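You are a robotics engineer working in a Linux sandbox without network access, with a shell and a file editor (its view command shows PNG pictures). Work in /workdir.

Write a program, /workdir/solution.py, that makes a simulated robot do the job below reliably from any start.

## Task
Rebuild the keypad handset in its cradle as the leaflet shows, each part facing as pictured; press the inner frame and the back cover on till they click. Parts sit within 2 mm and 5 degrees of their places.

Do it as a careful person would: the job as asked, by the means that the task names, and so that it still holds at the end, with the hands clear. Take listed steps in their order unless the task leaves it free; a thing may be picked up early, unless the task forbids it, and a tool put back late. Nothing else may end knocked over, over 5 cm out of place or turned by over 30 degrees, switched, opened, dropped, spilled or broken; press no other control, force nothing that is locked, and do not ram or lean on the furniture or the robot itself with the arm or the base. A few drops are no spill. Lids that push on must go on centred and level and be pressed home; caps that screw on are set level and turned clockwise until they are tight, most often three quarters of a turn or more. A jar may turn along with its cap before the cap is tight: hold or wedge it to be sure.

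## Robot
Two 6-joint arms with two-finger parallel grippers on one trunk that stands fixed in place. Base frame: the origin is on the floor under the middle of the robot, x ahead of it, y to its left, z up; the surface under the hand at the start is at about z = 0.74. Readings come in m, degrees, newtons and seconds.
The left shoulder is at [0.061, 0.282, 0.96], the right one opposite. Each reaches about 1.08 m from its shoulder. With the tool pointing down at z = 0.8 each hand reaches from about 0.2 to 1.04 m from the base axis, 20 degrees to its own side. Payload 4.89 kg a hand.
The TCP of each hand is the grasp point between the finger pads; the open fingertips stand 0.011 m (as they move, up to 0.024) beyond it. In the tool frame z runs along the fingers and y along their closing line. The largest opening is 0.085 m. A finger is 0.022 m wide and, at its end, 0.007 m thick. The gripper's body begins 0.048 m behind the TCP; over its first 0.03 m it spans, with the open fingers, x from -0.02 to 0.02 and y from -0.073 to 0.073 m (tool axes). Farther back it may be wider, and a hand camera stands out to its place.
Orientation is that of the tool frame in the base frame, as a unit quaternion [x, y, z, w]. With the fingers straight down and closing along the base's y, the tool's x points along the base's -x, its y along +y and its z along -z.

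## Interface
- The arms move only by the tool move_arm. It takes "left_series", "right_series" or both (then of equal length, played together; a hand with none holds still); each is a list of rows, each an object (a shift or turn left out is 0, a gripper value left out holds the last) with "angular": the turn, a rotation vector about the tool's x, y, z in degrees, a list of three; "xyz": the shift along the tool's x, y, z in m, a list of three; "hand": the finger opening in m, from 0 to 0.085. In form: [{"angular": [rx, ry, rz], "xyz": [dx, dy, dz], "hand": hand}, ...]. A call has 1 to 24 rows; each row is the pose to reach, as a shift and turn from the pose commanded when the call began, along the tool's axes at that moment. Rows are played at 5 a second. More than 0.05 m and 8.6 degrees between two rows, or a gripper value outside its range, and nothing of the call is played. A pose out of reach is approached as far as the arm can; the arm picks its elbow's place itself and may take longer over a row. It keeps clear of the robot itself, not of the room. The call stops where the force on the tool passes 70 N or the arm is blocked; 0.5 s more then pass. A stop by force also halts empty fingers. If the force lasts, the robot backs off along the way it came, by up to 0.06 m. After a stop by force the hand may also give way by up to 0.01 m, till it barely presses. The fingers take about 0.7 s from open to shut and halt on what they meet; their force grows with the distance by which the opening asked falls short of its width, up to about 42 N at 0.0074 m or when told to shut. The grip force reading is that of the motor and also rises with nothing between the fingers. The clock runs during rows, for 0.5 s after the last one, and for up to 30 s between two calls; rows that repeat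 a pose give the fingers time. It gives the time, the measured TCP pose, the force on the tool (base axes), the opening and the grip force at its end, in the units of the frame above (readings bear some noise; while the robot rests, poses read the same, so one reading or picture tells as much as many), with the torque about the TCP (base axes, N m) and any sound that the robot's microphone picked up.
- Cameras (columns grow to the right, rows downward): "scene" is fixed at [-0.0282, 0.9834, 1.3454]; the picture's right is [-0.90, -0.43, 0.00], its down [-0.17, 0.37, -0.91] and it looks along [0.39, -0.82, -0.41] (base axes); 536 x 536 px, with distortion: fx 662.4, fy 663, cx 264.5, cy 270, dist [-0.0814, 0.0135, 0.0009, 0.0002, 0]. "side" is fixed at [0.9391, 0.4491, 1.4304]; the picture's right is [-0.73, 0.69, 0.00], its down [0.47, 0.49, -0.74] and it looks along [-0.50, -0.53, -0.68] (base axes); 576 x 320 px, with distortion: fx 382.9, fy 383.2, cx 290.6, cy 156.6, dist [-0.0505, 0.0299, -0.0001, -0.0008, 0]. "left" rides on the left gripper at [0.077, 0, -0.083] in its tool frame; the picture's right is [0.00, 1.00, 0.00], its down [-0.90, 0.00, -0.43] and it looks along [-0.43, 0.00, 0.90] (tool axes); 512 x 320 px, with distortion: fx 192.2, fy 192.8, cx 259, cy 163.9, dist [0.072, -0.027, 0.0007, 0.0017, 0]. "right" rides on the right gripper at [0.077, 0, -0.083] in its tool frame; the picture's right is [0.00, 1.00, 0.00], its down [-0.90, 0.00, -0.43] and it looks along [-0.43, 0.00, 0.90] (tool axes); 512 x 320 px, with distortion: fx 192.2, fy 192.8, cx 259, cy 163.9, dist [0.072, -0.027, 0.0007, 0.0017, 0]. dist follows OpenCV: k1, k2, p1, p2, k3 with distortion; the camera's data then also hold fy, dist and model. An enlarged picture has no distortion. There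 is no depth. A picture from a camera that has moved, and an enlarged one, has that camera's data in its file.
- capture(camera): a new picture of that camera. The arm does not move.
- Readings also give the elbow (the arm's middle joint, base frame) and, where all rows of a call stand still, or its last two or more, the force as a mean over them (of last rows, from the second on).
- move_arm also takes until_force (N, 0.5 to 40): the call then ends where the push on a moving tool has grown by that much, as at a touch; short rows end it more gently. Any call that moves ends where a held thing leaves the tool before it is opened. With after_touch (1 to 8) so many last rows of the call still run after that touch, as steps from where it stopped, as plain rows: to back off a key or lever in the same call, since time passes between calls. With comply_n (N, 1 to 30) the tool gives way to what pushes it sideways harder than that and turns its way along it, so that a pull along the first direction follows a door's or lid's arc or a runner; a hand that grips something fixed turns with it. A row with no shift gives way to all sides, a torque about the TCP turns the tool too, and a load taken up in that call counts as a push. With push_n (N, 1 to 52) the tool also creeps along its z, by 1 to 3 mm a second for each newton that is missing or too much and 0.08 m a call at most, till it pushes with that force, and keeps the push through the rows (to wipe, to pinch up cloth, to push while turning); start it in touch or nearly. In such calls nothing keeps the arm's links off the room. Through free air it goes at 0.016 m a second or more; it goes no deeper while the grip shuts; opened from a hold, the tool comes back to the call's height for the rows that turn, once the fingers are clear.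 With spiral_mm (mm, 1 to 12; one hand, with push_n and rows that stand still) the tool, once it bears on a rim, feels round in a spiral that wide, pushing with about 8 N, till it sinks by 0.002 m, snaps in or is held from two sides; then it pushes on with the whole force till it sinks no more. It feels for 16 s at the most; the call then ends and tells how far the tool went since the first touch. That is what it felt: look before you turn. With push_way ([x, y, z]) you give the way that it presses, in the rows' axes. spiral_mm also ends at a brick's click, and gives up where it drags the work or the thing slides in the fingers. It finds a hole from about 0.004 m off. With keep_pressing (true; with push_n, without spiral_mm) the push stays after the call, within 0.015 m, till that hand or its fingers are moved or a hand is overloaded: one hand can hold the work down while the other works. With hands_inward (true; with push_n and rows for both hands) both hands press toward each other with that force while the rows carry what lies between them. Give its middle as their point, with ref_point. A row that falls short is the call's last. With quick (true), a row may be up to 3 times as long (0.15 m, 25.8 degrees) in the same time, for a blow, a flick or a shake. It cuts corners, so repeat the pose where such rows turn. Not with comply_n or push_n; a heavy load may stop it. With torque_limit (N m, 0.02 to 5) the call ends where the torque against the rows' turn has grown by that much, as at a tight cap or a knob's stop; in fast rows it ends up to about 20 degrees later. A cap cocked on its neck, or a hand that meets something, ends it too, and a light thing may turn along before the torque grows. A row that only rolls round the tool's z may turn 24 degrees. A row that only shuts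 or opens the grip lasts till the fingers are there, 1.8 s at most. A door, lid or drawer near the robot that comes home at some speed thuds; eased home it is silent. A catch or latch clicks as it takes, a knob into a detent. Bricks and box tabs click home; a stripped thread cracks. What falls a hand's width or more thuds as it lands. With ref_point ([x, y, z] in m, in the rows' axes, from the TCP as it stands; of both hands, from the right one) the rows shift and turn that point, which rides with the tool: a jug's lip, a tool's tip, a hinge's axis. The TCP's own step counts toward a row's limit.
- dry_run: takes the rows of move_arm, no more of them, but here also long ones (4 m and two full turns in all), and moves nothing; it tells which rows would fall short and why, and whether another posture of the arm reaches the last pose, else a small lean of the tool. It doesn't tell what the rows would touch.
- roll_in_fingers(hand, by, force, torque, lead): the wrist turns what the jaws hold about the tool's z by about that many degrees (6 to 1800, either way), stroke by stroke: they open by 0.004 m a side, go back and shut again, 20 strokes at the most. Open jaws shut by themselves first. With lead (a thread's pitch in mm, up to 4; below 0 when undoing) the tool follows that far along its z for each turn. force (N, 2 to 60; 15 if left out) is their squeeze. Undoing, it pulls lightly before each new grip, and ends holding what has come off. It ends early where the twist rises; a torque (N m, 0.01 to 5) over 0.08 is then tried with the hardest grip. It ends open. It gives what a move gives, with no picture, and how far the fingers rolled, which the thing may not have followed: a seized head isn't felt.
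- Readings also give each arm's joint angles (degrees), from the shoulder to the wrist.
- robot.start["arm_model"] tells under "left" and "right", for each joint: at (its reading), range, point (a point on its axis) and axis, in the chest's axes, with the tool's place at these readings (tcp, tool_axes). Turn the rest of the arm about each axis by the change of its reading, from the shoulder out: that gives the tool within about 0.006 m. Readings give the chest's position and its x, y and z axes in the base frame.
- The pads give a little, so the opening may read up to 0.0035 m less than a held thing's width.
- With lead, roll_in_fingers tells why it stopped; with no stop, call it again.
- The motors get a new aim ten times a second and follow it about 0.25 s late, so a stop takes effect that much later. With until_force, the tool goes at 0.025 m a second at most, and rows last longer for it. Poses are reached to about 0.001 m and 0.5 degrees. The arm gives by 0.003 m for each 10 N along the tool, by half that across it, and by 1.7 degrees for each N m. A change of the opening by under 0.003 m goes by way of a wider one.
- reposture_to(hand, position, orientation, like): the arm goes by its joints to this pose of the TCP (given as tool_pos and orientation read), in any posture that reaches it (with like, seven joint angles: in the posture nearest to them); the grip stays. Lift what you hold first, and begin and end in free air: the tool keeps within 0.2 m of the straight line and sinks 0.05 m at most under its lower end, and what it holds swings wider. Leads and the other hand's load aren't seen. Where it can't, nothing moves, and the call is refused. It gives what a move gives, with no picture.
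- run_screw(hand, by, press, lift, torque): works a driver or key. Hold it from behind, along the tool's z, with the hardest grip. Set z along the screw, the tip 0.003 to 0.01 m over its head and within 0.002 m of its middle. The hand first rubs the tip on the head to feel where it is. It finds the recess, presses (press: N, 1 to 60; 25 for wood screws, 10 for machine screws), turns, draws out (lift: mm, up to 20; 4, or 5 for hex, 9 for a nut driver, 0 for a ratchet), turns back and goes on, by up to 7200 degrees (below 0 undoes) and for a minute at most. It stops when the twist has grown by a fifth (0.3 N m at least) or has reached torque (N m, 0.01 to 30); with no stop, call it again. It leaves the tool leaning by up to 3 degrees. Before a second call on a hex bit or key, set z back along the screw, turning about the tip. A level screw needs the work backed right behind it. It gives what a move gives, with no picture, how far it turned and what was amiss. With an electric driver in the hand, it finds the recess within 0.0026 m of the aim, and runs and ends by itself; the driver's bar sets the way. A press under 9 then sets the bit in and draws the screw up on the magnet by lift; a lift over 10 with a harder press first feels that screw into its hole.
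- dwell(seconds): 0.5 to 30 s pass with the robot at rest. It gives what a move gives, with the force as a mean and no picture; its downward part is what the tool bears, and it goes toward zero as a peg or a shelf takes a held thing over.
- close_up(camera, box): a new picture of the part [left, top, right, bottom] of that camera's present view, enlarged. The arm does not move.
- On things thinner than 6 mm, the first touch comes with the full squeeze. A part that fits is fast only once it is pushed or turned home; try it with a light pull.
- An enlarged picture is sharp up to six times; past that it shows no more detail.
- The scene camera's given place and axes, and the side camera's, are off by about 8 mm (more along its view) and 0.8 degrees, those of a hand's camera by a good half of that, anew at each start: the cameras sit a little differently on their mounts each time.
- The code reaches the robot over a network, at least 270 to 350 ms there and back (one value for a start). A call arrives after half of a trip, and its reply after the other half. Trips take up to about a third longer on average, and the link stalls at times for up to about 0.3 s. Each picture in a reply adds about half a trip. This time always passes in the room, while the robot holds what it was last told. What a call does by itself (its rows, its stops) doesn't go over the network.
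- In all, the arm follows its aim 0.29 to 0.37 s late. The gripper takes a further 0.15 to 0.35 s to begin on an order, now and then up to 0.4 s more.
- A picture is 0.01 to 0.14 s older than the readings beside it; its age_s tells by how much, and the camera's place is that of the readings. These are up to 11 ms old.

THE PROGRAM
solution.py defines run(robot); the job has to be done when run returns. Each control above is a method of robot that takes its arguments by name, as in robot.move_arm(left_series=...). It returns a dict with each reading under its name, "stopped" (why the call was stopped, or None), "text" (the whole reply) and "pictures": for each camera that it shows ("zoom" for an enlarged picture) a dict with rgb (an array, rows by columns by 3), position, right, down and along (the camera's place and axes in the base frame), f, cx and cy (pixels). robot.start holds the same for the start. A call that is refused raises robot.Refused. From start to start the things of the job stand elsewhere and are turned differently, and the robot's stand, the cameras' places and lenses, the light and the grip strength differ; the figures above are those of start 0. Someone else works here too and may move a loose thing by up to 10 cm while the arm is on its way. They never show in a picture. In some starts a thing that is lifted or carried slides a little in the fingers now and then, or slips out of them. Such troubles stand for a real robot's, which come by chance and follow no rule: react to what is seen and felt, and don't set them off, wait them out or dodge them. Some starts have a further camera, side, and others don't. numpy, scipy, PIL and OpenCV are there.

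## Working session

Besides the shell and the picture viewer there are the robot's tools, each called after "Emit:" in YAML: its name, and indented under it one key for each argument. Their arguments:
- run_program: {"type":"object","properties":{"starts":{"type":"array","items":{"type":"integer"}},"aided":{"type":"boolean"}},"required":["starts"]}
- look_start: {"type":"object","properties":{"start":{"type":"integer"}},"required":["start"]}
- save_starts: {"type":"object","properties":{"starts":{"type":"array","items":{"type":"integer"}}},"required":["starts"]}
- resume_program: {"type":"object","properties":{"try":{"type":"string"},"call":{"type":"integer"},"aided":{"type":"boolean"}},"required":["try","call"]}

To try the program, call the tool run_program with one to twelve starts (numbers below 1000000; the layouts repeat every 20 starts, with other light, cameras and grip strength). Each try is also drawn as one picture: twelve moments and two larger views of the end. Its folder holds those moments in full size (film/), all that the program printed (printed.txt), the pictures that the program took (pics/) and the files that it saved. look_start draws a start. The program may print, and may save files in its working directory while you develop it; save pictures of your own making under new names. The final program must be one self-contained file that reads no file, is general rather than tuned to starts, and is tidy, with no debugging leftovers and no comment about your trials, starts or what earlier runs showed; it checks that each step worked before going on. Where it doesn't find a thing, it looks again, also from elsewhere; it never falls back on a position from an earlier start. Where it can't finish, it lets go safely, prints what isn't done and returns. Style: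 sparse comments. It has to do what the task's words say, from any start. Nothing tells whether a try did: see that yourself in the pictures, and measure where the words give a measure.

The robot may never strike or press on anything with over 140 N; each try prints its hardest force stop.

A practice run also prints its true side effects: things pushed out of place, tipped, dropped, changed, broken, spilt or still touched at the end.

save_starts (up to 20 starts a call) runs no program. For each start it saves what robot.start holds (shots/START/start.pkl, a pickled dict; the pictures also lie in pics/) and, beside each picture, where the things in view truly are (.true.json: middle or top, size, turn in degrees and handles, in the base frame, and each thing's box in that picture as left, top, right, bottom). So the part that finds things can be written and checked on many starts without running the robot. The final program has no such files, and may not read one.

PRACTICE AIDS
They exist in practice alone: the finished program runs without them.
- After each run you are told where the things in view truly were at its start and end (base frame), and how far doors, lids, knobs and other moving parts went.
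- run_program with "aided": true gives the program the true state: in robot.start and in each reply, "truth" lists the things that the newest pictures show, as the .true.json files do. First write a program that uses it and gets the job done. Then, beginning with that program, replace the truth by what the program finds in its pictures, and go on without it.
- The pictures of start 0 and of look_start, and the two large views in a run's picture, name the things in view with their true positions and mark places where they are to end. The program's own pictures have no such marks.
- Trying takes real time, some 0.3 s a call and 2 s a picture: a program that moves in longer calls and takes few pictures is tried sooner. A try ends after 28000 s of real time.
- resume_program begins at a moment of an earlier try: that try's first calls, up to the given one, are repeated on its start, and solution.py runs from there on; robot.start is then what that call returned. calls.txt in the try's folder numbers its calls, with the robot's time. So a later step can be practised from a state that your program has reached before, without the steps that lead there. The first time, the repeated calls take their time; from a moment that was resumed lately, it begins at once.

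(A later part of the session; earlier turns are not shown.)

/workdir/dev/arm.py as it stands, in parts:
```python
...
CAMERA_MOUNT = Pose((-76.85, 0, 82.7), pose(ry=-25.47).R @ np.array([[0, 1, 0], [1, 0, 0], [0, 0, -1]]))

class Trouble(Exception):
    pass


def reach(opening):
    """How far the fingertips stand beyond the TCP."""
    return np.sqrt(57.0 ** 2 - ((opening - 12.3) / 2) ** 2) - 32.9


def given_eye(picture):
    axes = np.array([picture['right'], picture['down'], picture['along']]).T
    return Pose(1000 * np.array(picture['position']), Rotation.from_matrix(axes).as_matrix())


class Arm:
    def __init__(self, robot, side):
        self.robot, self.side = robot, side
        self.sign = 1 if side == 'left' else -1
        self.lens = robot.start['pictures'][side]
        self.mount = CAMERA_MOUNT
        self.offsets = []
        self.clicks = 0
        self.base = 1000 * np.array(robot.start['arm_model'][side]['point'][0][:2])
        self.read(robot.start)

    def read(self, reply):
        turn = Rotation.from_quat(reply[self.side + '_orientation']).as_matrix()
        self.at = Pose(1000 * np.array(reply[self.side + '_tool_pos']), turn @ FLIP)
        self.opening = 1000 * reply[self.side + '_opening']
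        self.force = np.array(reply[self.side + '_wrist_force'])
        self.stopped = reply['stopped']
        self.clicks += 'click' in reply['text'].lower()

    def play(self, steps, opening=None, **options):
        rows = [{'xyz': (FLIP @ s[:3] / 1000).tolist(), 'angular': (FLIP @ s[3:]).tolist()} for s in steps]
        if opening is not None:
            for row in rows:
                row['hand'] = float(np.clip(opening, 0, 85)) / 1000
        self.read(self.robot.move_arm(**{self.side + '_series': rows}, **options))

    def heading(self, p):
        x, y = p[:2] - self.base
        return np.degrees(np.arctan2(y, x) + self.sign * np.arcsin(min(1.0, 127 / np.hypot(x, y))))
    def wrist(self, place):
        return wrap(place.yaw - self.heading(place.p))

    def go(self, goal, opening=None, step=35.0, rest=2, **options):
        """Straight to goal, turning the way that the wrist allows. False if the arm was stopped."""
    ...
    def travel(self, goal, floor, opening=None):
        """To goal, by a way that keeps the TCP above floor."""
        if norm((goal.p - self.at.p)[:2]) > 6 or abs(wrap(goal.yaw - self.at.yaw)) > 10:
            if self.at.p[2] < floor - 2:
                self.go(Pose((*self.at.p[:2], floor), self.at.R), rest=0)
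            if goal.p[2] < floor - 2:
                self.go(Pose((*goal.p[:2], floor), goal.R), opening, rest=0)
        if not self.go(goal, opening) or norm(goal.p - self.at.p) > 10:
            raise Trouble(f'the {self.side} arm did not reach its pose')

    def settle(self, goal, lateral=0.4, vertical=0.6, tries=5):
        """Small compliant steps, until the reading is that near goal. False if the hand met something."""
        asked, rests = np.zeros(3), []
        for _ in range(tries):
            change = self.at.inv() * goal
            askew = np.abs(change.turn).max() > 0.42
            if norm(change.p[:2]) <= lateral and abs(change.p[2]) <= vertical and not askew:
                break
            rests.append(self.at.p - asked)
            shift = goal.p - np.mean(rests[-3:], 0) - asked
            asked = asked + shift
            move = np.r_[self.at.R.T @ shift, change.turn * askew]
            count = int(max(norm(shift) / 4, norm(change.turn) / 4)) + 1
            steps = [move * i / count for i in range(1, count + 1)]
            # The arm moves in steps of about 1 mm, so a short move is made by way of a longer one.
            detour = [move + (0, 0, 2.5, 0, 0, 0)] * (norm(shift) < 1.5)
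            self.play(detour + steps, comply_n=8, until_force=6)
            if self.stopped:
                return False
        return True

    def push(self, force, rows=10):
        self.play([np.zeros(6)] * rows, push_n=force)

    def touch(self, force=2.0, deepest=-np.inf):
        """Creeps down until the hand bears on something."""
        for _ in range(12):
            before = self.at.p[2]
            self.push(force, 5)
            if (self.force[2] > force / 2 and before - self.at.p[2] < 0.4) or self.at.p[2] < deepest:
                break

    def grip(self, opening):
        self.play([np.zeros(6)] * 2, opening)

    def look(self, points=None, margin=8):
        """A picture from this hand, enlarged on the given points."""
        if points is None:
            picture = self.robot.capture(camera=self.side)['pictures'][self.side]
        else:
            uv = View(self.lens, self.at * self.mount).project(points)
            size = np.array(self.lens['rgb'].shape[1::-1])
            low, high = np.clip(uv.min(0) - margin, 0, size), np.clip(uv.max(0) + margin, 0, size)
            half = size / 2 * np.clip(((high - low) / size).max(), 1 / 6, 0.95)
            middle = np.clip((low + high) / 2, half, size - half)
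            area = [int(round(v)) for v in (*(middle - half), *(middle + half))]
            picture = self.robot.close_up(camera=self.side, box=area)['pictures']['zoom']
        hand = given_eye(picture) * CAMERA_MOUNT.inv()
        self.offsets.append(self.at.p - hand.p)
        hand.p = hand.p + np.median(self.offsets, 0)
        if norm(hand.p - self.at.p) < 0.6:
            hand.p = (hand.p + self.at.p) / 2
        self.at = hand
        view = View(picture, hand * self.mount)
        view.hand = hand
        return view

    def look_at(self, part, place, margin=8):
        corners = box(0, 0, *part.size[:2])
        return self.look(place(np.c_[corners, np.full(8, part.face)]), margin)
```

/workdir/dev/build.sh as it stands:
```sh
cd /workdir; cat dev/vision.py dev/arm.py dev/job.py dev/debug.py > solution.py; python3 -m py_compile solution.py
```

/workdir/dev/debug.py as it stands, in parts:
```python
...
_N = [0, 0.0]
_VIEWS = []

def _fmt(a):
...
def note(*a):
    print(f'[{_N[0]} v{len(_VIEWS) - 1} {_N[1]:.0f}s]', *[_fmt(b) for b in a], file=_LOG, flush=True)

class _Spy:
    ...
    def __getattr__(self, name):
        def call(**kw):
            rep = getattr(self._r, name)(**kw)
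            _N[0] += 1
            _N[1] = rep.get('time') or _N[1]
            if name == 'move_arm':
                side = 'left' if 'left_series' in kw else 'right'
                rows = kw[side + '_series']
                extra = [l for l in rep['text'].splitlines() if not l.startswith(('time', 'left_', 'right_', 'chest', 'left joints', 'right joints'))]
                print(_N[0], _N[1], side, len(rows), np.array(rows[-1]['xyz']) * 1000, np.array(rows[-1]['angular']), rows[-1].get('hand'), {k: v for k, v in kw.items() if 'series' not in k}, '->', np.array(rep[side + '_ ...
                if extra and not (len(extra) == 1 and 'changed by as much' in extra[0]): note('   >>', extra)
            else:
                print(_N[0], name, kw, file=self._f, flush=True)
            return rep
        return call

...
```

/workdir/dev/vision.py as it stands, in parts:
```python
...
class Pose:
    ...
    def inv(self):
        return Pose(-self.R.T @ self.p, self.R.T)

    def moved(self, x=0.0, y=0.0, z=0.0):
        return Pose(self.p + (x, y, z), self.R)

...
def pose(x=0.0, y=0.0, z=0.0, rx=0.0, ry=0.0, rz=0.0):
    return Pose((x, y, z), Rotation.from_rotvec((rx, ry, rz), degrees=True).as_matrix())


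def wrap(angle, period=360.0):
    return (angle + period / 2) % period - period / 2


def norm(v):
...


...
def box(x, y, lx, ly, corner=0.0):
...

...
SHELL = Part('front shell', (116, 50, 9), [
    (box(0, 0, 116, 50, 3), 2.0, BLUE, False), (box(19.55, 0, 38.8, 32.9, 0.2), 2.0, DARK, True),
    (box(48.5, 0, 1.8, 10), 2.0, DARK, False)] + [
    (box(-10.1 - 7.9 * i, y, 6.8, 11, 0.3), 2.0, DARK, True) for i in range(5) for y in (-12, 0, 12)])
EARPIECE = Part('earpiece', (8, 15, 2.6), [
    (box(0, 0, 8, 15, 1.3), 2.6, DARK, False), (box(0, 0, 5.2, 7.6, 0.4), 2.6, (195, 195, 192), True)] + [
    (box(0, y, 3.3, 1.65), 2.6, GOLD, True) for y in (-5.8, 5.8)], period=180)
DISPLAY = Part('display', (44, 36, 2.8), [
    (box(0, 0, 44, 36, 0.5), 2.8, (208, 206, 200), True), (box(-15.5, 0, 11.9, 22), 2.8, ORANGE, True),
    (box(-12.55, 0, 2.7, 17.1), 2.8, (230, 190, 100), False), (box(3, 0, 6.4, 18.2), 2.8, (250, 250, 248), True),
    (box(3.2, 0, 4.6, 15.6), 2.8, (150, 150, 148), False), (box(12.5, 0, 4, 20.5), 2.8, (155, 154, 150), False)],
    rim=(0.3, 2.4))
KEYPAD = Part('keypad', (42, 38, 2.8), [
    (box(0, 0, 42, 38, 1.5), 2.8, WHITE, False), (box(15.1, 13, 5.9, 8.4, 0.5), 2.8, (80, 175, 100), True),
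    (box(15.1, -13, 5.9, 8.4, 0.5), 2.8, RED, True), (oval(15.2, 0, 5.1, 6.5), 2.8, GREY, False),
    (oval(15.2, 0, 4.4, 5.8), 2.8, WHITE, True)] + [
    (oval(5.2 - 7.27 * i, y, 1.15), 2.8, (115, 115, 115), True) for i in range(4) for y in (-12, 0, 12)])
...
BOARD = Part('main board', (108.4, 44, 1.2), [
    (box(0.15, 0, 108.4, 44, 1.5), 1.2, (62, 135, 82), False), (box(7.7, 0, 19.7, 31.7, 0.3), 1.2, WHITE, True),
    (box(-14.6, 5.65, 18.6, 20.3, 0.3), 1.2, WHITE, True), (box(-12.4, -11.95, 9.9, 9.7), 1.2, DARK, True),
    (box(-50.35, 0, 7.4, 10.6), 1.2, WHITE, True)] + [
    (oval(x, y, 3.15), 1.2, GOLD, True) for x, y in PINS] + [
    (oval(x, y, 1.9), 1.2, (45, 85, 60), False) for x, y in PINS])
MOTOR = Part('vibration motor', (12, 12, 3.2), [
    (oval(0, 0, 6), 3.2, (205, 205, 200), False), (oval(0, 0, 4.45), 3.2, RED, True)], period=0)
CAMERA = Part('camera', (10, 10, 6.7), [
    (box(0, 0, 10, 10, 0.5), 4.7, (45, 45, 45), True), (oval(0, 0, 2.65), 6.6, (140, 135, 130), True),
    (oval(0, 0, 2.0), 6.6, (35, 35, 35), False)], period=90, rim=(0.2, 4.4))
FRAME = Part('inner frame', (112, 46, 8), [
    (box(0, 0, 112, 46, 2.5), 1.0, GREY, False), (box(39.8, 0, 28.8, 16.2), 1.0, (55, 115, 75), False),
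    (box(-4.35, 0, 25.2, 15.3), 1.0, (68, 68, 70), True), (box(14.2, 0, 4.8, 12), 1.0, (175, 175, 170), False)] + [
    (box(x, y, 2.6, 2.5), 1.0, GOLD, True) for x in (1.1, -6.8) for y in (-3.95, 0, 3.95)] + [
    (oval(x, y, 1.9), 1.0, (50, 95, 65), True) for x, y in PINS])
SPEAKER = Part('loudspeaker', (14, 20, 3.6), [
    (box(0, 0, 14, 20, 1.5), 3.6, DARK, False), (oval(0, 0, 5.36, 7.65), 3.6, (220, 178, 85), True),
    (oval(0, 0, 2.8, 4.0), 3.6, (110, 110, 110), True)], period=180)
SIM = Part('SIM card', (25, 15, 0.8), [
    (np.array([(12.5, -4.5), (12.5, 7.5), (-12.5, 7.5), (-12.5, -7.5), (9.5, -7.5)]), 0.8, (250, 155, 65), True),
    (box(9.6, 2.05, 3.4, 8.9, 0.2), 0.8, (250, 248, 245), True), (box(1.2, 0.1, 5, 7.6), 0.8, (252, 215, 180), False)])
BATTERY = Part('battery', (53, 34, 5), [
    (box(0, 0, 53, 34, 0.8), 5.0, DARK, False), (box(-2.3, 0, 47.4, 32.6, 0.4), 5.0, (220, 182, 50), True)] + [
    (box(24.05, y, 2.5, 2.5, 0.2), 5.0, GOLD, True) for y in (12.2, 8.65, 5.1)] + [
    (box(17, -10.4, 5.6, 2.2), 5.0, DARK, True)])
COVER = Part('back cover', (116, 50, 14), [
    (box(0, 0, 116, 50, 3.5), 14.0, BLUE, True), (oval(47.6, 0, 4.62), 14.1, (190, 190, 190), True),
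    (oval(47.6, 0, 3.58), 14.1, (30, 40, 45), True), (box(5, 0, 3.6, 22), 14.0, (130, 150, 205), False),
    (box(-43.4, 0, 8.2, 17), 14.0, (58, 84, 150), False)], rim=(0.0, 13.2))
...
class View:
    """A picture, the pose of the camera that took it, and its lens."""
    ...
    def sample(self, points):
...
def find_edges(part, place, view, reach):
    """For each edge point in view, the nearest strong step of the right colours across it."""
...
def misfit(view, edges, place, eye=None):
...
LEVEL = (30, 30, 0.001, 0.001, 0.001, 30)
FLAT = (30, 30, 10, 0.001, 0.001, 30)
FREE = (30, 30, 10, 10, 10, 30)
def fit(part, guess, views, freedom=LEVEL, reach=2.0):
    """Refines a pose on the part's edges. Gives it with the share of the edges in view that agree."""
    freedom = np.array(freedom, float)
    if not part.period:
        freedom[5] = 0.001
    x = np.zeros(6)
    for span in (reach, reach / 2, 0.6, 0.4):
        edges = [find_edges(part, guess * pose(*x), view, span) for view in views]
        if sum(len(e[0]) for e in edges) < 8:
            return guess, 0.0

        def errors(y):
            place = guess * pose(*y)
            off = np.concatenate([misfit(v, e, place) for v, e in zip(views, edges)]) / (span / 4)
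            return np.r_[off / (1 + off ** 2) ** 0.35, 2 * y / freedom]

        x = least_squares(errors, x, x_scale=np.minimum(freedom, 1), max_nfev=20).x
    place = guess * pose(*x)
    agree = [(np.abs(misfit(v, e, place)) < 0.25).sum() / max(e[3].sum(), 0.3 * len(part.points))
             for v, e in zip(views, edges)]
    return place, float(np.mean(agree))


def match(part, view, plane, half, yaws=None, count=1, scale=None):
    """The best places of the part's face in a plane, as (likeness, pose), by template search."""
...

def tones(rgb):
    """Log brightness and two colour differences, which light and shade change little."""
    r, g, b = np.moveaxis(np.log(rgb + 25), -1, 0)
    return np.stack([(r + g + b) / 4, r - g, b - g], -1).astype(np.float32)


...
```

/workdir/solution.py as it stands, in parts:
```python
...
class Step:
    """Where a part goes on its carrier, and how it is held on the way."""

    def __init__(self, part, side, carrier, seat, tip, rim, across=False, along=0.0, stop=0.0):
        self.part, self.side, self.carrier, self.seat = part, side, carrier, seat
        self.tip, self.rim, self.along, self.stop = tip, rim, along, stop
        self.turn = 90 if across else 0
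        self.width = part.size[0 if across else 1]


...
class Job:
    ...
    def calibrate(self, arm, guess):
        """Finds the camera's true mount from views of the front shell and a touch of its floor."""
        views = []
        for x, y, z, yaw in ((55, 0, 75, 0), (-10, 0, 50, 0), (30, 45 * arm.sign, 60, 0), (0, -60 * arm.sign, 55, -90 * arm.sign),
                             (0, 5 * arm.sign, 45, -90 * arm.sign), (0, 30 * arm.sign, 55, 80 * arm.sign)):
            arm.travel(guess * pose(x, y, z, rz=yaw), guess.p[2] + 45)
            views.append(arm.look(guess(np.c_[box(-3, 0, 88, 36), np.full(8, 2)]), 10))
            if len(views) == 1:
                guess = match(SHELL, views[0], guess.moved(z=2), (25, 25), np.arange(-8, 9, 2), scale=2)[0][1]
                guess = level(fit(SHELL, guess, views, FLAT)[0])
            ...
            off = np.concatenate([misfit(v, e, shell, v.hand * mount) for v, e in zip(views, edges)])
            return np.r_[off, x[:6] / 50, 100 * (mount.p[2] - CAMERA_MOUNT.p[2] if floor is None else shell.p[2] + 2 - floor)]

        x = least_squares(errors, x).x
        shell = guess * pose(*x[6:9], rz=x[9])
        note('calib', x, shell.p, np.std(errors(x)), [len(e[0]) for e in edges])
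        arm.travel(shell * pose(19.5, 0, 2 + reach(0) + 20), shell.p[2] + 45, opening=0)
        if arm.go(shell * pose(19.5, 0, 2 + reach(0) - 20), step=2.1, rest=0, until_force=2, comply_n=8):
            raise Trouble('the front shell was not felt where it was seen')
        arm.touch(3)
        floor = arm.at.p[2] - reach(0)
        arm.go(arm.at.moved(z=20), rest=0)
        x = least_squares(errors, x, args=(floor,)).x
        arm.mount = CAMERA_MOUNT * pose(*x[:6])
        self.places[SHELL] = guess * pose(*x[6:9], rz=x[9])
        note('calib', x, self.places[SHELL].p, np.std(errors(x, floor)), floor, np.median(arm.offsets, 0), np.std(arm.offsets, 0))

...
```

```bash
cd /workdir; cp dev/job.py dev/job_v1.py; python3 - <<'E'
import re
s=open('dev/vision.py').read()
s=s.replace("return place, float(np.mean(agree))","return place, float(min(agree))")
s=s.replace('''def tones(rgb):''','''def search(part, guess, view, spread, freedom, leans=((0, 0),), yaws=range(-12, 13, 3)):
    """The best fit near guess, as (pose, share of edges that agree, likeness)."""
    found = []
    for rx, ry in leans:
        plane = guess * pose(rx=rx, ry=ry) * pose(z=part.face)
        alike, place = match(part, view, plane, (spread, spread), yaws if part.period else [0])[0]
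        found.append((*fit(part, place, [view], freedom), alike))
    return max(found, key=lambda f: f[1] + f[2] / 2)


def tones(rgb):''')
open('dev/vision.py','w').write(s)

s=open('dev/arm.py').read()
s=s.replace('''class Trouble(Exception):
    pass
''','''class Trouble(Exception):
    """The job cannot go on."""


class Miss(Trouble):
    """An attempt went wrong and may be made again."""
''')
s=s.replace("self.clicks = 0\n","self.snaps = 0\n")
s=s.replace("""        self.clicks += 'click' in reply['text'].lower()
""","""        self.listen(reply)

    def listen(self, reply):
        self.snaps += any(line.startswith('heard') and ('snap' in line or 'click' in line)
                          for line in reply['text'].splitlines())
        return reply
""")
s=s.replace("""        self.read(self.robot.move_arm(**{self.side + '_series': rows}, **options))
""","""        self.read(self.robot.move_arm(**{self.side + '_series': rows}, **options))
        if self.stopped and 'left the tool' in self.stopped:
            raise Miss('it slipped out of the fingers')
""")
s=s.replace("""            raise Trouble(f'the {self.side} arm did not reach its pose')""","""            raise Miss(f'the {self.side} arm did not reach its pose')""")
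s=s.replace("""self.robot.capture(camera=self.side)['pictures']""","""self.listen(self.robot.capture(camera=self.side))['pictures']""")
s=s.replace("""self.robot.close_up(camera=self.side, box=area)['pictures']""","""self.listen(self.robot.close_up(camera=self.side, box=area))['pictures']""")
open('dev/arm.py','w').write(s)
E
cat > dev/job.py <<'E'


# ---------------------------------------------------------------- the job

TABLE = 740.0
MAT_TOP, STAND_TOP = -13.9, -6.9  # from the front shell's underside


class Step:
    """Where a part goes on its carrier, and how it is held on the way.

    Heights are from the part's underside: tip is that of the fingertips, rim that of the walls round
    its seat, and stop how far above the seat the hand bears on something.
    """

    def __init__(self, part, side, carrier, seat, tip, rim, across=False, along=0.0, stop=0.0, press=None):
        self.part, self.side, self.carrier, self.seat = part, side, carrier, seat
        self.tip, self.rim, self.along, self.stop, self.press = tip, rim, along, stop, press
        self.turn = 90 if across else 0
        self.width = part.size[0 if across else 1]


STEPS = [
    Step(EARPIECE, 'left', SHELL, pose(48.5, 0, 2), tip=-0.5, rim=1.6, across=True, stop=2.6),
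    Step(DISPLAY, 'left', SHELL, pose(19.6, 0, 2), tip=-0.4, rim=1.6),
    Step(KEYPAD, 'left', SHELL, pose(-25.9, 0, 2), tip=-0.4, rim=1.6),
    Step(BOARD, 'left', SHELL, pose(0, 0, 5.3), tip=-2.2, rim=4.2),
    Step(MOTOR, 'left', BOARD, pose(33.25, 0, 1.2), tip=0.1, rim=1.5, stop=1.4),
    Step(CAMERA, 'left', BOARD, pose(47.7, 0, 1.2), tip=1.3, rim=1.5, along=2.8),
    Step(FRAME, 'right', BOARD, pose(0, 0, 1.2), tip=-1.0, rim=7.0, stop=1.0, press=(-4.35, 0, 1)),
    Step(SIM, 'right', FRAME, pose(-4.35, 0, 1), tip=-2.3, rim=1.0, stop=3.6),
    Step(SPEAKER, 'right', FRAME, pose(-43, 0, 1), tip=0.5, rim=1.5, along=2.5, stop=5.2),
    Step(BATTERY, 'right', FRAME, pose(-4.3, 0, 2), tip=1.5, rim=4.5),
    Step(COVER, 'right', FRAME, pose(0, 0, -4.7), tip=5.0, rim=12.5, stop=1.0, press=(0, 0, 14)),
]
LEANS = ((0, 0), (0, 12), (0, -12), (12, 0), (-12, 0))


def level(place):
    return pose(*place.p, rz=place.yaw)


class Load:
    """A part in the fingers, and its pose in the hand's frame."""

    def __init__(self, arm, step, held):
        self.arm, self.step, self.part = arm, step, step.part
        self.freedom = (1, 30, 10, 10, 1, 1) if step.turn else (30, 1, 10, 1, 10, 1)
        view = self.view(held)
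        place, self.score = fit(self.part, view.hand * held, [view])
        note('load', (held.inv() * view.hand.inv() * place), self.score, arm.opening)
        if self.score < 0.35:
            raise Miss('it is not in the fingers as planned')
        self.held = view.hand.inv() * place
        self.bias = fit(self.part, place, [view], self.freedom)[0].inv() * place

    def view(self, held):
        if abs(self.arm.opening - self.step.width) > 1.6:
            raise Miss('the fingers do not hold it')
        return self.arm.look_at(self.part, self.arm.at * held, 12)

    def check(self):
        """Looks whether the part has slid, and follows it if so."""
        view = self.view(self.held)
        guess = view.hand * self.held
        place, score = fit(self.part, guess, [view])
        note('in hand', guess.inv() * place, score, self.arm.opening)
        if norm(place.p - guess.p) > 0.4 or score < 0.75 * self.score:
            leans = [(a, 0) if self.step.turn else (0, a) for a in (0, -5, 5, -12, 12)]
            fits = [fit(self.part, place, [view], self.freedom),
                    search(self.part, guess, view, 10, self.freedom, leans, [0])]
            place, score = max(fits, key=lambda f: f[1])[:2]
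            place = place * self.bias
            note('SLID', guess.inv() * place, score)
            if score < 0.35:
                raise Miss('it has turned in the fingers')
        self.held = view.hand.inv() * place
        return place


class Job:
    def __init__(self, robot):
        self.robot = robot
        self.arms = {side: Arm(robot, side) for side in ('left', 'right')}
        self.arm = None
        self.middle = np.array([520.0, 0.0])
        self.cruise = TABLE + 100
        self.places = {}
        self.done = []

    # ------------------------------------------------------------ getting ready

    def mat_middle(self):
        x, y = np.meshgrid(np.arange(200, 900, 10.0), np.arange(-600, 600, 10.0), indexing='ij')
        grid = np.stack([x, y, np.full_like(x, TABLE + 8)], -1)
        votes = np.zeros(x.shape)
        for picture in self.robot.start['pictures'].values():
            colours, inside = View(picture, given_eye(picture)).sample(grid)
            tone = tones(colours)
            votes += inside & (tone[..., 1] < -0.2) & (tone[..., 2] < -0.05)
        green = cv2.morphologyEx((votes > 0).astype(np.uint8), cv2.MORPH_CLOSE, np.ones((9, 9)))
        green = cv2.morphologyEx(green, cv2.MORPH_OPEN, np.ones((7, 7)))
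        count, labels, stats, _ = cv2.connectedComponentsWithStats(green)
        return grid[labels == 1 + stats[1:, 4].argmax()].mean(0)[:2] if count > 1 else self.middle

    def park(self, arm):
        arm.travel(pose(470, self.middle[1] + arm.sign * 380, TABLE + 280), TABLE + 150)

    def use(self, side):
        """Makes this the working arm, with the other out of its way."""
        if self.arm is not self.arms[side]:
            self.park(self.arms['left' if side == 'right' else 'right'])
            self.arm = self.arms[side]
        return self.arm

    def survey(self, x, y, half):
        self.arm.travel(pose(x + 10, y, TABLE + 220), self.cruise, opening=85)
        corners = box(x, y, 2 * half[0], 2 * half[1])
        return self.arm.look(np.c_[corners, np.full(8, TABLE + 15)], 0)

    def find_shell(self):
        for shift in ((0, 0), (0, 150), (0, -150), (-120, 0), (80, 0)):
            x, y = self.middle + shift
            view = self.survey(x, y, (110, 150))
            alike, shell = match(SHELL, view, pose(x, y, TABLE + 24), (100, 140))[0]
            note('shell', alike, shell)
            if alike > 0.45:
                self.middle = shell.p[:2]
                return shell
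        raise Trouble('the front shell was not found')

    def calibrate(self, guess):
        """Finds the camera's true mount from views of the front shell and a touch of its floor."""
        arm, views = self.arm, []
        for x, y, z, yaw in ((55, 0, 75, 0), (-10, 0, 50, 0), (30, 45, 60, 0),
                             (0, -60, 55, -90), (0, 5, 45, -90), (0, 30, 55, 80)):
            arm.travel(guess * pose(x, y * arm.sign, z, rz=yaw * arm.sign), guess.p[2] + 45, opening=85)
            views.append(arm.look(guess(np.c_[box(-3, 0, 88, 36), np.full(8, 2)]), 10))
            if len(views) == 1:
                seen = search(SHELL, guess, views[0], 25, FLAT)[0]
                guess = pose(*seen.p[:2], guess.p[2], rz=seen.yaw)
        edges = []
        for view in views:
            place = match(SHELL, view, guess.moved(z=2), (25, 25), np.arange(-3, 4, 1.5), scale=2)[0][1]
            for freedom, span in ((FLAT, 3.0), (FLAT, 2.0), (FREE, 2.0)):
                place, score = fit(SHELL, place, [view], freedom, span)
            note('calib view', score)
            if score > 0.6:
                edges.append((view, find_edges(SHELL, place, view, 0.5)))
        if len(edges) < 4:
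            raise Miss('the front shell was not seen well enough')

        def errors(x, floor=None):
            mount, shell = CAMERA_MOUNT * pose(*x[:6]), guess * pose(*x[6:9], rz=x[9])
            off = np.concatenate([misfit(v, e, shell, v.hand * mount) for v, e in edges])
            height = mount.p[2] - CAMERA_MOUNT.p[2] if floor is None else shell.p[2] + SHELL.face - floor
            return np.r_[off, x[:6] / 50, 100 * height]

        x = least_squares(errors, np.zeros(10)).x
        spot = guess * pose(*x[6:9], rz=x[9]) * pose(19.5, 0, SHELL.face + reach(0))
        arm.travel(spot.moved(z=25), guess.p[2] + 45, opening=0)
        if arm.go(spot.moved(z=-25), step=2.2, rest=0, until_force=2, comply_n=8):
            raise Miss('the front shell was not felt where it was seen')
        arm.touch(3)
        floor = arm.at.p[2] - reach(0)
        arm.go(arm.at.moved(z=25), rest=0)
        x = least_squares(errors, x, args=(floor,)).x
        note('calib', x, guess * pose(*x[6:9], rz=x[9]), np.std(errors(x, floor)), floor, np.median(arm.offsets, 0))
        if np.std(errors(x, floor)) > 0.4:
            raise Miss('the views of the front shell do not agree')
        arm.mount = CAMERA_MOUNT * pose(*x[:6])
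        return guess * pose(*x[6:9], rz=x[9])

    def prepare(self):
        self.middle = self.mat_middle()
        self.use('right')
        shells = [self.find_shell()]
        for side in ('right', 'left'):
            self.use(side)
            shells.append(self.again(3, lambda: self.calibrate(shells[-1])))
        self.shell = pose(*(shells[1].p + shells[2].p) / 2, rz=shells[1].yaw + wrap(shells[2].yaw - shells[1].yaw) / 2)
        self.places[SHELL] = self.shell
        self.cruise = self.shell.p[2] + 52

    def again(self, times, action):
        for attempt in range(1, times + 1):
            try:
                return action()
            except Miss as miss:
                note('MISS', miss)
                if attempt == times:
                    raise
                self.let_go()

    def let_go(self):
        """Sets down what the hand may hold, and lifts it clear."""
        arm = self.arm
        if arm.squeeze > 5 and arm.opening > 4:
            arm.go(Pose((*arm.at.p[:2], TABLE), arm.at.R), step=4, rest=0, until_force=2)
            arm.grip(arm.opening + 4)
        if arm.at.p[2] < self.cruise:
            arm.go(Pose((*arm.at.p[:2], self.cruise), arm.at.R), step=15)

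    # ------------------------------------------------------------ one part

    def seat(self, step):
        return self.places[step.carrier] * step.seat

    def inspect(self, part, guess):
        """A close picture from nearly above."""
        height = max(guess.p[2] + 45 + 0.35 * part.radius, self.cruise)
        self.arm.travel(pose(guess.p[0] + 45, guess.p[1], height), self.cruise, opening=70)
        return self.arm.look_at(part, guess, 14)

    def locate(self, step):
        part, sign = step.part, self.arms[step.side].sign
        rest = self.shell.p[2] + (MAT_TOP if part is COVER else STAND_TOP)
        for x, y in ((0, 210), (0, 20), (0, 400), (-160, 200), (0, -210), (-160, -200), (0, -400)):
            self.use('left' if y * sign > 0 else 'right')
            x, y = self.middle + (x, y * sign)
            view = self.survey(x, y, (140, 210))
            found = match(part, view, pose(x, y, rest + part.face), (120, 170), count=3)
            note('----', part.name, [(round(a, 2), b.p, round(b.yaw)) for a, b in found])
            for alike, guess in found:
                if alike < 0.3:
                    break
                close = self.inspect(part, guess)
                both = [search(part, guess * pose(rz=turn), close, 12, FLAT if part.radius > 25 else LEVEL)
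                        for turn in (0, 180)[:1 + (part.period == 360)]]
                place, score, alike = max(both, key=lambda f: f[1] + f[2] / 2)
                note('inspect', both)
                if score < 0.75 and alike > 0:
                    place, score, alike = search(part, place, close, 8, FREE, LEANS)
                    note('inspect lean', place, score, alike)
                if score > 0.55 and alike > 0.2:
                    return place, close
        raise Trouble('it was not found')

    def hold(self, step, place):
        """The hand's pose on the part, turned so that the wrist stays in range at both ends of the way."""
        holds = [pose(step.along, 0, step.tip + reach(step.width), rz=step.turn + turn) for turn in (0, 180)]
        return min(holds, key=lambda h: max(abs(self.arm.wrist(p * h)) for p in (place, self.seat(step))))

    def pick(self, step, place, first):
        arm, part = self.arm, step.part
        if part.period < 360:
            place = place * pose(rz=wrap(place.yaw, part.period or 0.01) - place.yaw)
        hold = self.hold(step, place)
        arm.travel((place * hold).moved(z=part.size[2] + 8), self.cruise, opening=step.width + 8)
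        view = arm.look_at(part, place)
        place, score = fit(part, place, [first, view], FREE)
        note('before', place, score)
        if score < 0.5:
            raise Miss('it is no longer where it was seen')
        for top in self.shell.p[2] + np.array([STAND_TOP, MAT_TOP]):
            if abs(place.p[2] - top - 0.3) < 1.5 and place.tilt < np.clip(50 / part.radius, 1.5, 5):
                place = level(Pose((*place.p[:2], top), place.R))
                place = level(Pose((*fit(part, place, [first, view], FLAT)[0].p[:2], top), place.R))
        goal = place * hold
        if not arm.settle(goal, 0.7, 0.45):
            note('met something', arm.at.p - goal.p, arm.force)
            if norm(arm.at.p - goal.p) > 1.5:
                raise Miss('the fingers met something')
        arm.grip(step.width - 3)
        held = arm.at.inv() * place
        note('gripped', arm.opening, arm.squeeze, held * hold)
        return Load(arm, step, Pose(held.p * (1, 0, 1), hold.inv().R))

    def put(self, step, load):
        arm, seat = self.arm, self.seat(step)
        clear = max(step.rim, step.stop)
        arm.go(Pose((*arm.at.p[:2], self.cruise), arm.at.R), step=10, rest=0)
        for _ in range(3):
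            arm.travel((seat * load.held.inv()).moved(z=clear + 8), self.cruise)
            load.check()
            goal = seat * load.held.inv()
            ok = arm.settle(goal.moved(z=clear + 1.5), 0.4, 0.8)
            note('hover', ok, arm.at.p - goal.p)
            arm.touch(2.5)
            off = seat.inv() * load.check()
            note('down', off, arm.force, arm.snaps)
            if np.abs(off.p[:2]).max() < 1.1 and off.p[2] < step.stop + 1.2:
                break
        arm.grip(step.width + 3)
        arm.settle(arm.at.moved(z=12), tries=1)

    def press(self, step, snaps):
        arm = self.arm
        spot = self.seat(step) * pose(*step.press) * pose(z=reach(0))
        arm.travel(spot.moved(z=12), self.cruise, opening=0)
        arm.settle(spot.moved(z=4), 0.7, 1)
        arm.touch(3)
        for force in (8, 15, 25, 40):
            arm.push(force, 8)
            note('press', force, arm.force, arm.at.p - spot.p, arm.snaps - snaps)
            if arm.snaps > snaps:
                break
        arm.push(2, 5)
        arm.go(arm.at.moved(z=15), step=5)
        if arm.snaps == snaps:
            raise Trouble('it did not click')

    def measure(self, step):
        """Where the part lies, from its seat; None if it is not there."""
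        part, seat = step.part, self.seat(step)
        views = [self.arm.look_at(part, seat), self.inspect(part, seat)]
        place, score = fit(part, seat, views, FREE)
        note('RESULT', part.name, seat.inv() * place, score)
        if score < 0.7:
            guess = search(part, seat, views[1], 8, LEVEL)[0]
            place, score = max((place, score), fit(part, guess, views, FREE), key=lambda f: f[1])
            note('RESULT again', part.name, seat.inv() * place, score)
        return seat.inv() * place if score > 0.5 else None

    def install(self, step):
        load = self.pick(step, *self.locate(step))
        snaps = self.arm.snaps
        self.put(step, load)
        off = self.measure(step)
        if off is None or np.abs(off.p[:2]).max() > 1.4 or off.tilt > 4 or abs(off.yaw) > 4:
            raise Miss('it did not sit in its place')
        if step.press:
            self.press(step, snaps)
            view = self.inspect(step.part, self.seat(step))
            place, score = fit(step.part, self.seat(step), [view], FREE)
            off = self.seat(step).inv() * place
            note('PRESSED', off, score)
        self.places[step.part] = self.seat(step) * pose(*off.p[:2], rz=off.yaw)

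    def run(self):
        try:
            self.prepare()
            for step in STEPS:
                self.again(4, lambda: self.install(step))
                self.done.append(step)
        except (Trouble, self.robot.Refused) as trouble:
            names = [step.part.name for step in STEPS if step not in self.done]
            print(f'Stopped at the {names[0]}: {trouble}. Not fitted: {", ".join(names)}.')
            note('STOPPED', trouble)
            self.let_go()
        self.park(self.arm)


def run(robot):
    Job(robot).run()
E
python3 - <<'E'
s=open('/workdir/dev/arm.py').read()
s=s.replace("""        self.stopped = reply['stopped']
""","""        self.squeeze = reply[self.side + '_finger_force']
        self.stopped = reply['stopped']
""")
open('/workdir/dev/arm.py','w').write(s)
s=open('/workdir/dev/debug.py').read()
s=s.replace("""            else:
                print(_N[0], name, kw, file=self._f, flush=True)
""","""            else:
                extra = [l for l in rep['text'].splitlines() if l.startswith(('heard', 'stopped'))]
                if extra: note('   >>', extra)
                print(_N[0], name, kw, extra, file=self._f, flush=True)
                tr = rep.get('truth')
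                if tr:
                    if isinstance(tr, dict): tr = tr.get('things', sum([v for v in tr.values() if isinstance(v, list)], []))
                    for t in tr:
                        key = (tuple(t.get('centre', t.get('top', ()))), t.get('yaw'), t.get('tilt'))
                        if _TRUE.get(t['name']) != key:
                            print('      TRUE', t['name'], np.array(key[0]) * 1000, key[1:], file=self._f, flush=True)
                            _TRUE[t['name']] = key
""")
s=s.replace("_VIEWS = []","_VIEWS = []\n_TRUE = {}")
open('/workdir/dev/debug.py','w').write(s)
E
sh dev/build.sh; python3 -c "
import pickle; d=pickle.load(open('/workdir/shots/0/start.pkl','rb')); print(d.keys())"; grep -rn "truth" runs/*/solution.py | head -5; head -c 600 shots/0/pics/000_left.true.json; grep -n "close_up" runs/015_start1/calls.txt | head -2
```

```text
dict_keys(['stopped', 'text', 'time', 'left_tool_pos', 'left_orientation', 'left_wrist_force', 'left_wrist_torque', 'left_opening', 'left_finger_force', 'left_joint angles', 'left_elbow', 'right_tool_pos', 'right_orientation', 'right_wrist_force', 'right_wrist_torque', 'right_opening', 'right_finger_force', 'right_joint angles', 'right_elbow', 'chest position', 'chest axes', 'pictures', 'arm_model'])
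runs/003_start1/solution.py:64:    T = {t['name']: t for t in robot.start['truth']} if isinstance(robot.start['truth'], list) else robot.start['truth']
runs/003_start1/solution.py:65:    print(robot.start['truth'])
runs/005_start0/solution.py:85:    T = {t['name'].split()[-1] if 'work' not in t['name'] else 'mat': np.array(t['centre']) for t in robot.start['truth']}
{"time_s": 0.0, "things": [{"name": "white keypad", "centre": [0.463, 0.145, 0.756], "size": [0.038, 0.042, 0.003], "yaw": -90.0, "tilt": 0, "foot_top_z": [0.755, 0.758], "box": [167, 51, 192, 77]}, {"name": "silver display", "centre": [0.563, 0.145, 0.756], "size": [0.036, 0.044, 0.003], "yaw": -90.0, "tilt": 0, "foot_top_z": [0.755, 0.758], "box": [179, 107, 199, 129]}, {"name": "small black earpiece", "centre": [0.588, 0.215, 0.756], "size": [0.015, 0.008, 0.003], "yaw": -90.0, "tilt": 0, "foot_top_z": [0.755, 0.758], "box": [220, 128, 227, 132]}, {"name": "green main board", "centre": [0.53:3 5.8 s close_up
5:5 9.2 s close_up
```

Emit:
run_program:
  starts: [2,3,4]
  aided: true

```text
start 2: the program ran to its end; ended at 405 s after 242 calls; force stops 0; side effects: none; picture: runs/016_start2/film.png
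truly, at the start (base frame, m): white keypad middle [0.363, 0.045, 0.756], turned -90.0 degrees; silver display middle [0.463, 0.045, 0.756], turned -90.0 degrees; small black earpiece middle [0.488, 0.115, 0.756], turned -90.0 degrees; green main board middle [0.413, 0.195, 0.756], turned -90.0 degrees; square phone camera middle [0.413, 0.115, 0.758], turned -90.0 degrees; round vibration motor middle [0.338, 0.115, 0.757], turned -90.0 degrees; gold loudspeaker middle [0.493, -0.22, 0.757], turned -90.0 degrees; orange sim card middle [0.428, -0.22, 0.755], turned -90.0 degrees; yellow battery middle [0.343, -0.22, 0.758], turned -90.0 degrees; grey inner frame middle [0.413, -0.145, 0.759], turned -90.0 degrees; blue back cover middle [0.345, -0.334, 0.755], turned -4.0 degrees; keypad phone leaflet middle [0.717, -0.092, 0.873], turned -89.0 degrees; blue front shell middle [0.413, -0.05, 0.767], turned -90.0 degrees; aluminium cradle middle [0.413, -0.05, 0.757], turned -90.0 degrees; green work board middle [0.413, -0.05, 0.747], turned -90.0 degrees
truly, at the end (base frame, m): white keypad middle [0.387, -0.05, 0.765], turned -90.0 degrees; silver display middle [0.432, -0.051, 0.765], turned -90.0 degrees; small black earpiece middle [0.461, -0.05, 0.765], turned -90.0 degrees; green main board middle [0.414, -0.051, 0.768], turned -90.0 degrees; square phone camera middle [0.461, -0.051, 0.772], turned -87.0 degrees; round vibration motor middle [0.447, -0.051, 0.77], turned -91.0 degrees; gold loudspeaker middle [0.493, -0.22, 0.757], turned -90.0 degrees; orange sim card middle [0.428, -0.22, 0.755], turned -90.0 degrees; yellow battery middle [0.343, -0.22, 0.758], turned -90.0 degrees; grey inner frame middle [0.413, -0.145, 0.759], turned -90.0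 degrees; blue back cover middle [0.345, -0.334, 0.755], turned -4.0 degrees
Stopped at the camera: it is no longer where it was seen. Not fitted: camera, inner frame, SIM card, loudspeaker, battery, back cover.

start 3: the program ran to its end; ended at 384 s after 229 calls; force stops 0; side effects: none; picture: runs/016_start3/film.png
truly, at the start (base frame, m): white keypad middle [0.363, 0.145, 0.756], turned -90.0 degrees; silver display middle [0.463, 0.145, 0.756], turned -90.0 degrees; small black earpiece middle [0.488, 0.215, 0.756], turned -90.0 degrees; green main board middle [0.413, 0.295, 0.756], turned -90.0 degrees; square phone camera middle [0.413, 0.215, 0.758], turned -90.0 degrees; round vibration motor middle [0.338, 0.215, 0.757], turned -90.0 degrees; gold loudspeaker middle [0.493, -0.12, 0.757], turned -90.0 degrees; orange sim card middle [0.428, -0.12, 0.755], turned -90.0 degrees; yellow battery middle [0.343, -0.12, 0.758], turned -90.0 degrees; grey inner frame middle [0.413, -0.045, 0.759], turned -90.0 degrees; blue back cover middle [0.431, -0.182, 0.755], turned 84.0 degrees; keypad phone leaflet middle [0.713, 0.087, 0.873], turned -79.0 degrees; yellow spares carton middle [0.917, -0.422, 0.815], turned -86.0 degrees; white spares carton middle [0.92, -0.415, 0.785], turned -93.0 degrees; teal spares carton middle [0.918, -0.42, 0.755], turned -88.0 degrees
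truly, at the end (base frame, m): white keypad middle [0.387, 0.05, 0.765], turned -90.0 degrees; silver display middle [0.433, 0.05, 0.765], turned -90.0 degrees; small black earpiece middle [0.461, 0.05, 0.765], turned -90.0 degrees; green main board middle [0.412, 0.05, 0.768], turned -90.0 degrees; square phone camera middle [0.46, 0.051, 0.772], turned -86.0 degrees; round vibration motor middle [0.446, 0.051, 0.77], turned -89.0 degrees; gold loudspeaker middle [0.493, -0.12, 0.757], turned -90.0 degrees; orange sim card middle [0.428, -0.12, 0.755], turned -90.0 degrees; yellow battery middle [0.343, -0.12, 0.758], turned -90.0 degrees; grey inner frame middle [0.413, -0.045, 0.759], turned -90.0 degrees; blue back cover middle [0.431, -0.182, 0.755], turned 84.0 degrees
Stopped at the camera: it is no longer where it was seen. Not fitted: camera, inner frame, SIM card, loudspeaker, battery, back cover.

start 4: the program ran to its end; ended at 397 s after 237 calls; force stops 0; side effects: none; picture: runs/016_start4/film.png
truly, at the start (base frame, m): white keypad middle [0.413, 0.145, 0.756], turned -90.0 degrees; silver display middle [0.513, 0.145, 0.756], turned -90.0 degrees; small black earpiece middle [0.538, 0.215, 0.756], turned -90.0 degrees; green main board middle [0.463, 0.295, 0.756], turned -90.0 degrees; square phone camera middle [0.463, 0.215, 0.758], turned -90.0 degrees; round vibration motor middle [0.388, 0.215, 0.757], turned -90.0 degrees; gold loudspeaker middle [0.543, -0.12, 0.757], turned -90.0 degrees; orange sim card middle [0.478, -0.12, 0.755], turned -90.0 degrees; yellow battery middle [0.393, -0.12, 0.758], turned -90.0 degrees; grey inner frame middle [0.463, -0.045, 0.759], turned -90.0 degrees; blue back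 cover middle [0.51, -0.283, 0.753], turned 69.0 degrees; keypad phone leaflet middle [0.733, 0.128, 0.873], turned -88.0 degrees; blue front shell middle [0.463, 0.05, 0.767], turned -90.0 degrees; aluminium cradle middle [0.463, 0.05, 0.757], turned -90.0 degrees; green work board middle [0.463, 0.05, 0.747], turned -90.0 degrees; yellow spares carton middle [0.967, -0.422, 0.815], turned -86.0 degrees
truly, at the end (base frame, m): white keypad middle [0.436, 0.05, 0.765], turned -90.0 degrees; silver display middle [0.482, 0.05, 0.765], turned -90.0 degrees; small black earpiece middle [0.511, 0.051, 0.765], turned -90.0 degrees; green main board middle [0.462, 0.051, 0.768], turned -90.0 degrees; square phone camera middle [0.51, 0.051, 0.772], turned -92.0 degrees; round vibration motor middle [0.495, 0.051, 0.77], turned -90.0 degrees; gold loudspeaker middle [0.543, -0.12, 0.757], turned -90.0 degrees; orange sim card middle [0.478, -0.12, 0.755], turned -90.0 degrees; yellow battery middle [0.393, -0.12, 0.758], turned -90.0 degrees; grey inner frame middle [0.463, -0.045, 0.759], turned -90.0 degrees; blue back cover middle [0.51, -0.283, 0.753], turned 69.0 degrees; keypad phone leaflet middle [0.733, 0.128, 0.873], turned -88.0 degrees
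Stopped at the camera: it is no longer where it was seen. Not fitted: camera, inner frame, SIM card, loudspeaker, battery, back cover.
```

```bash
cd /workdir; ls runs
```

```text
002_start1
003_start1
004_start1
005_start0
006_start0
007_start0
008_start0
009_start1
010_start1
011_start1
012_start1
013_start1
014_start1
015_start1
016_start2
016_start3
016_start4
```

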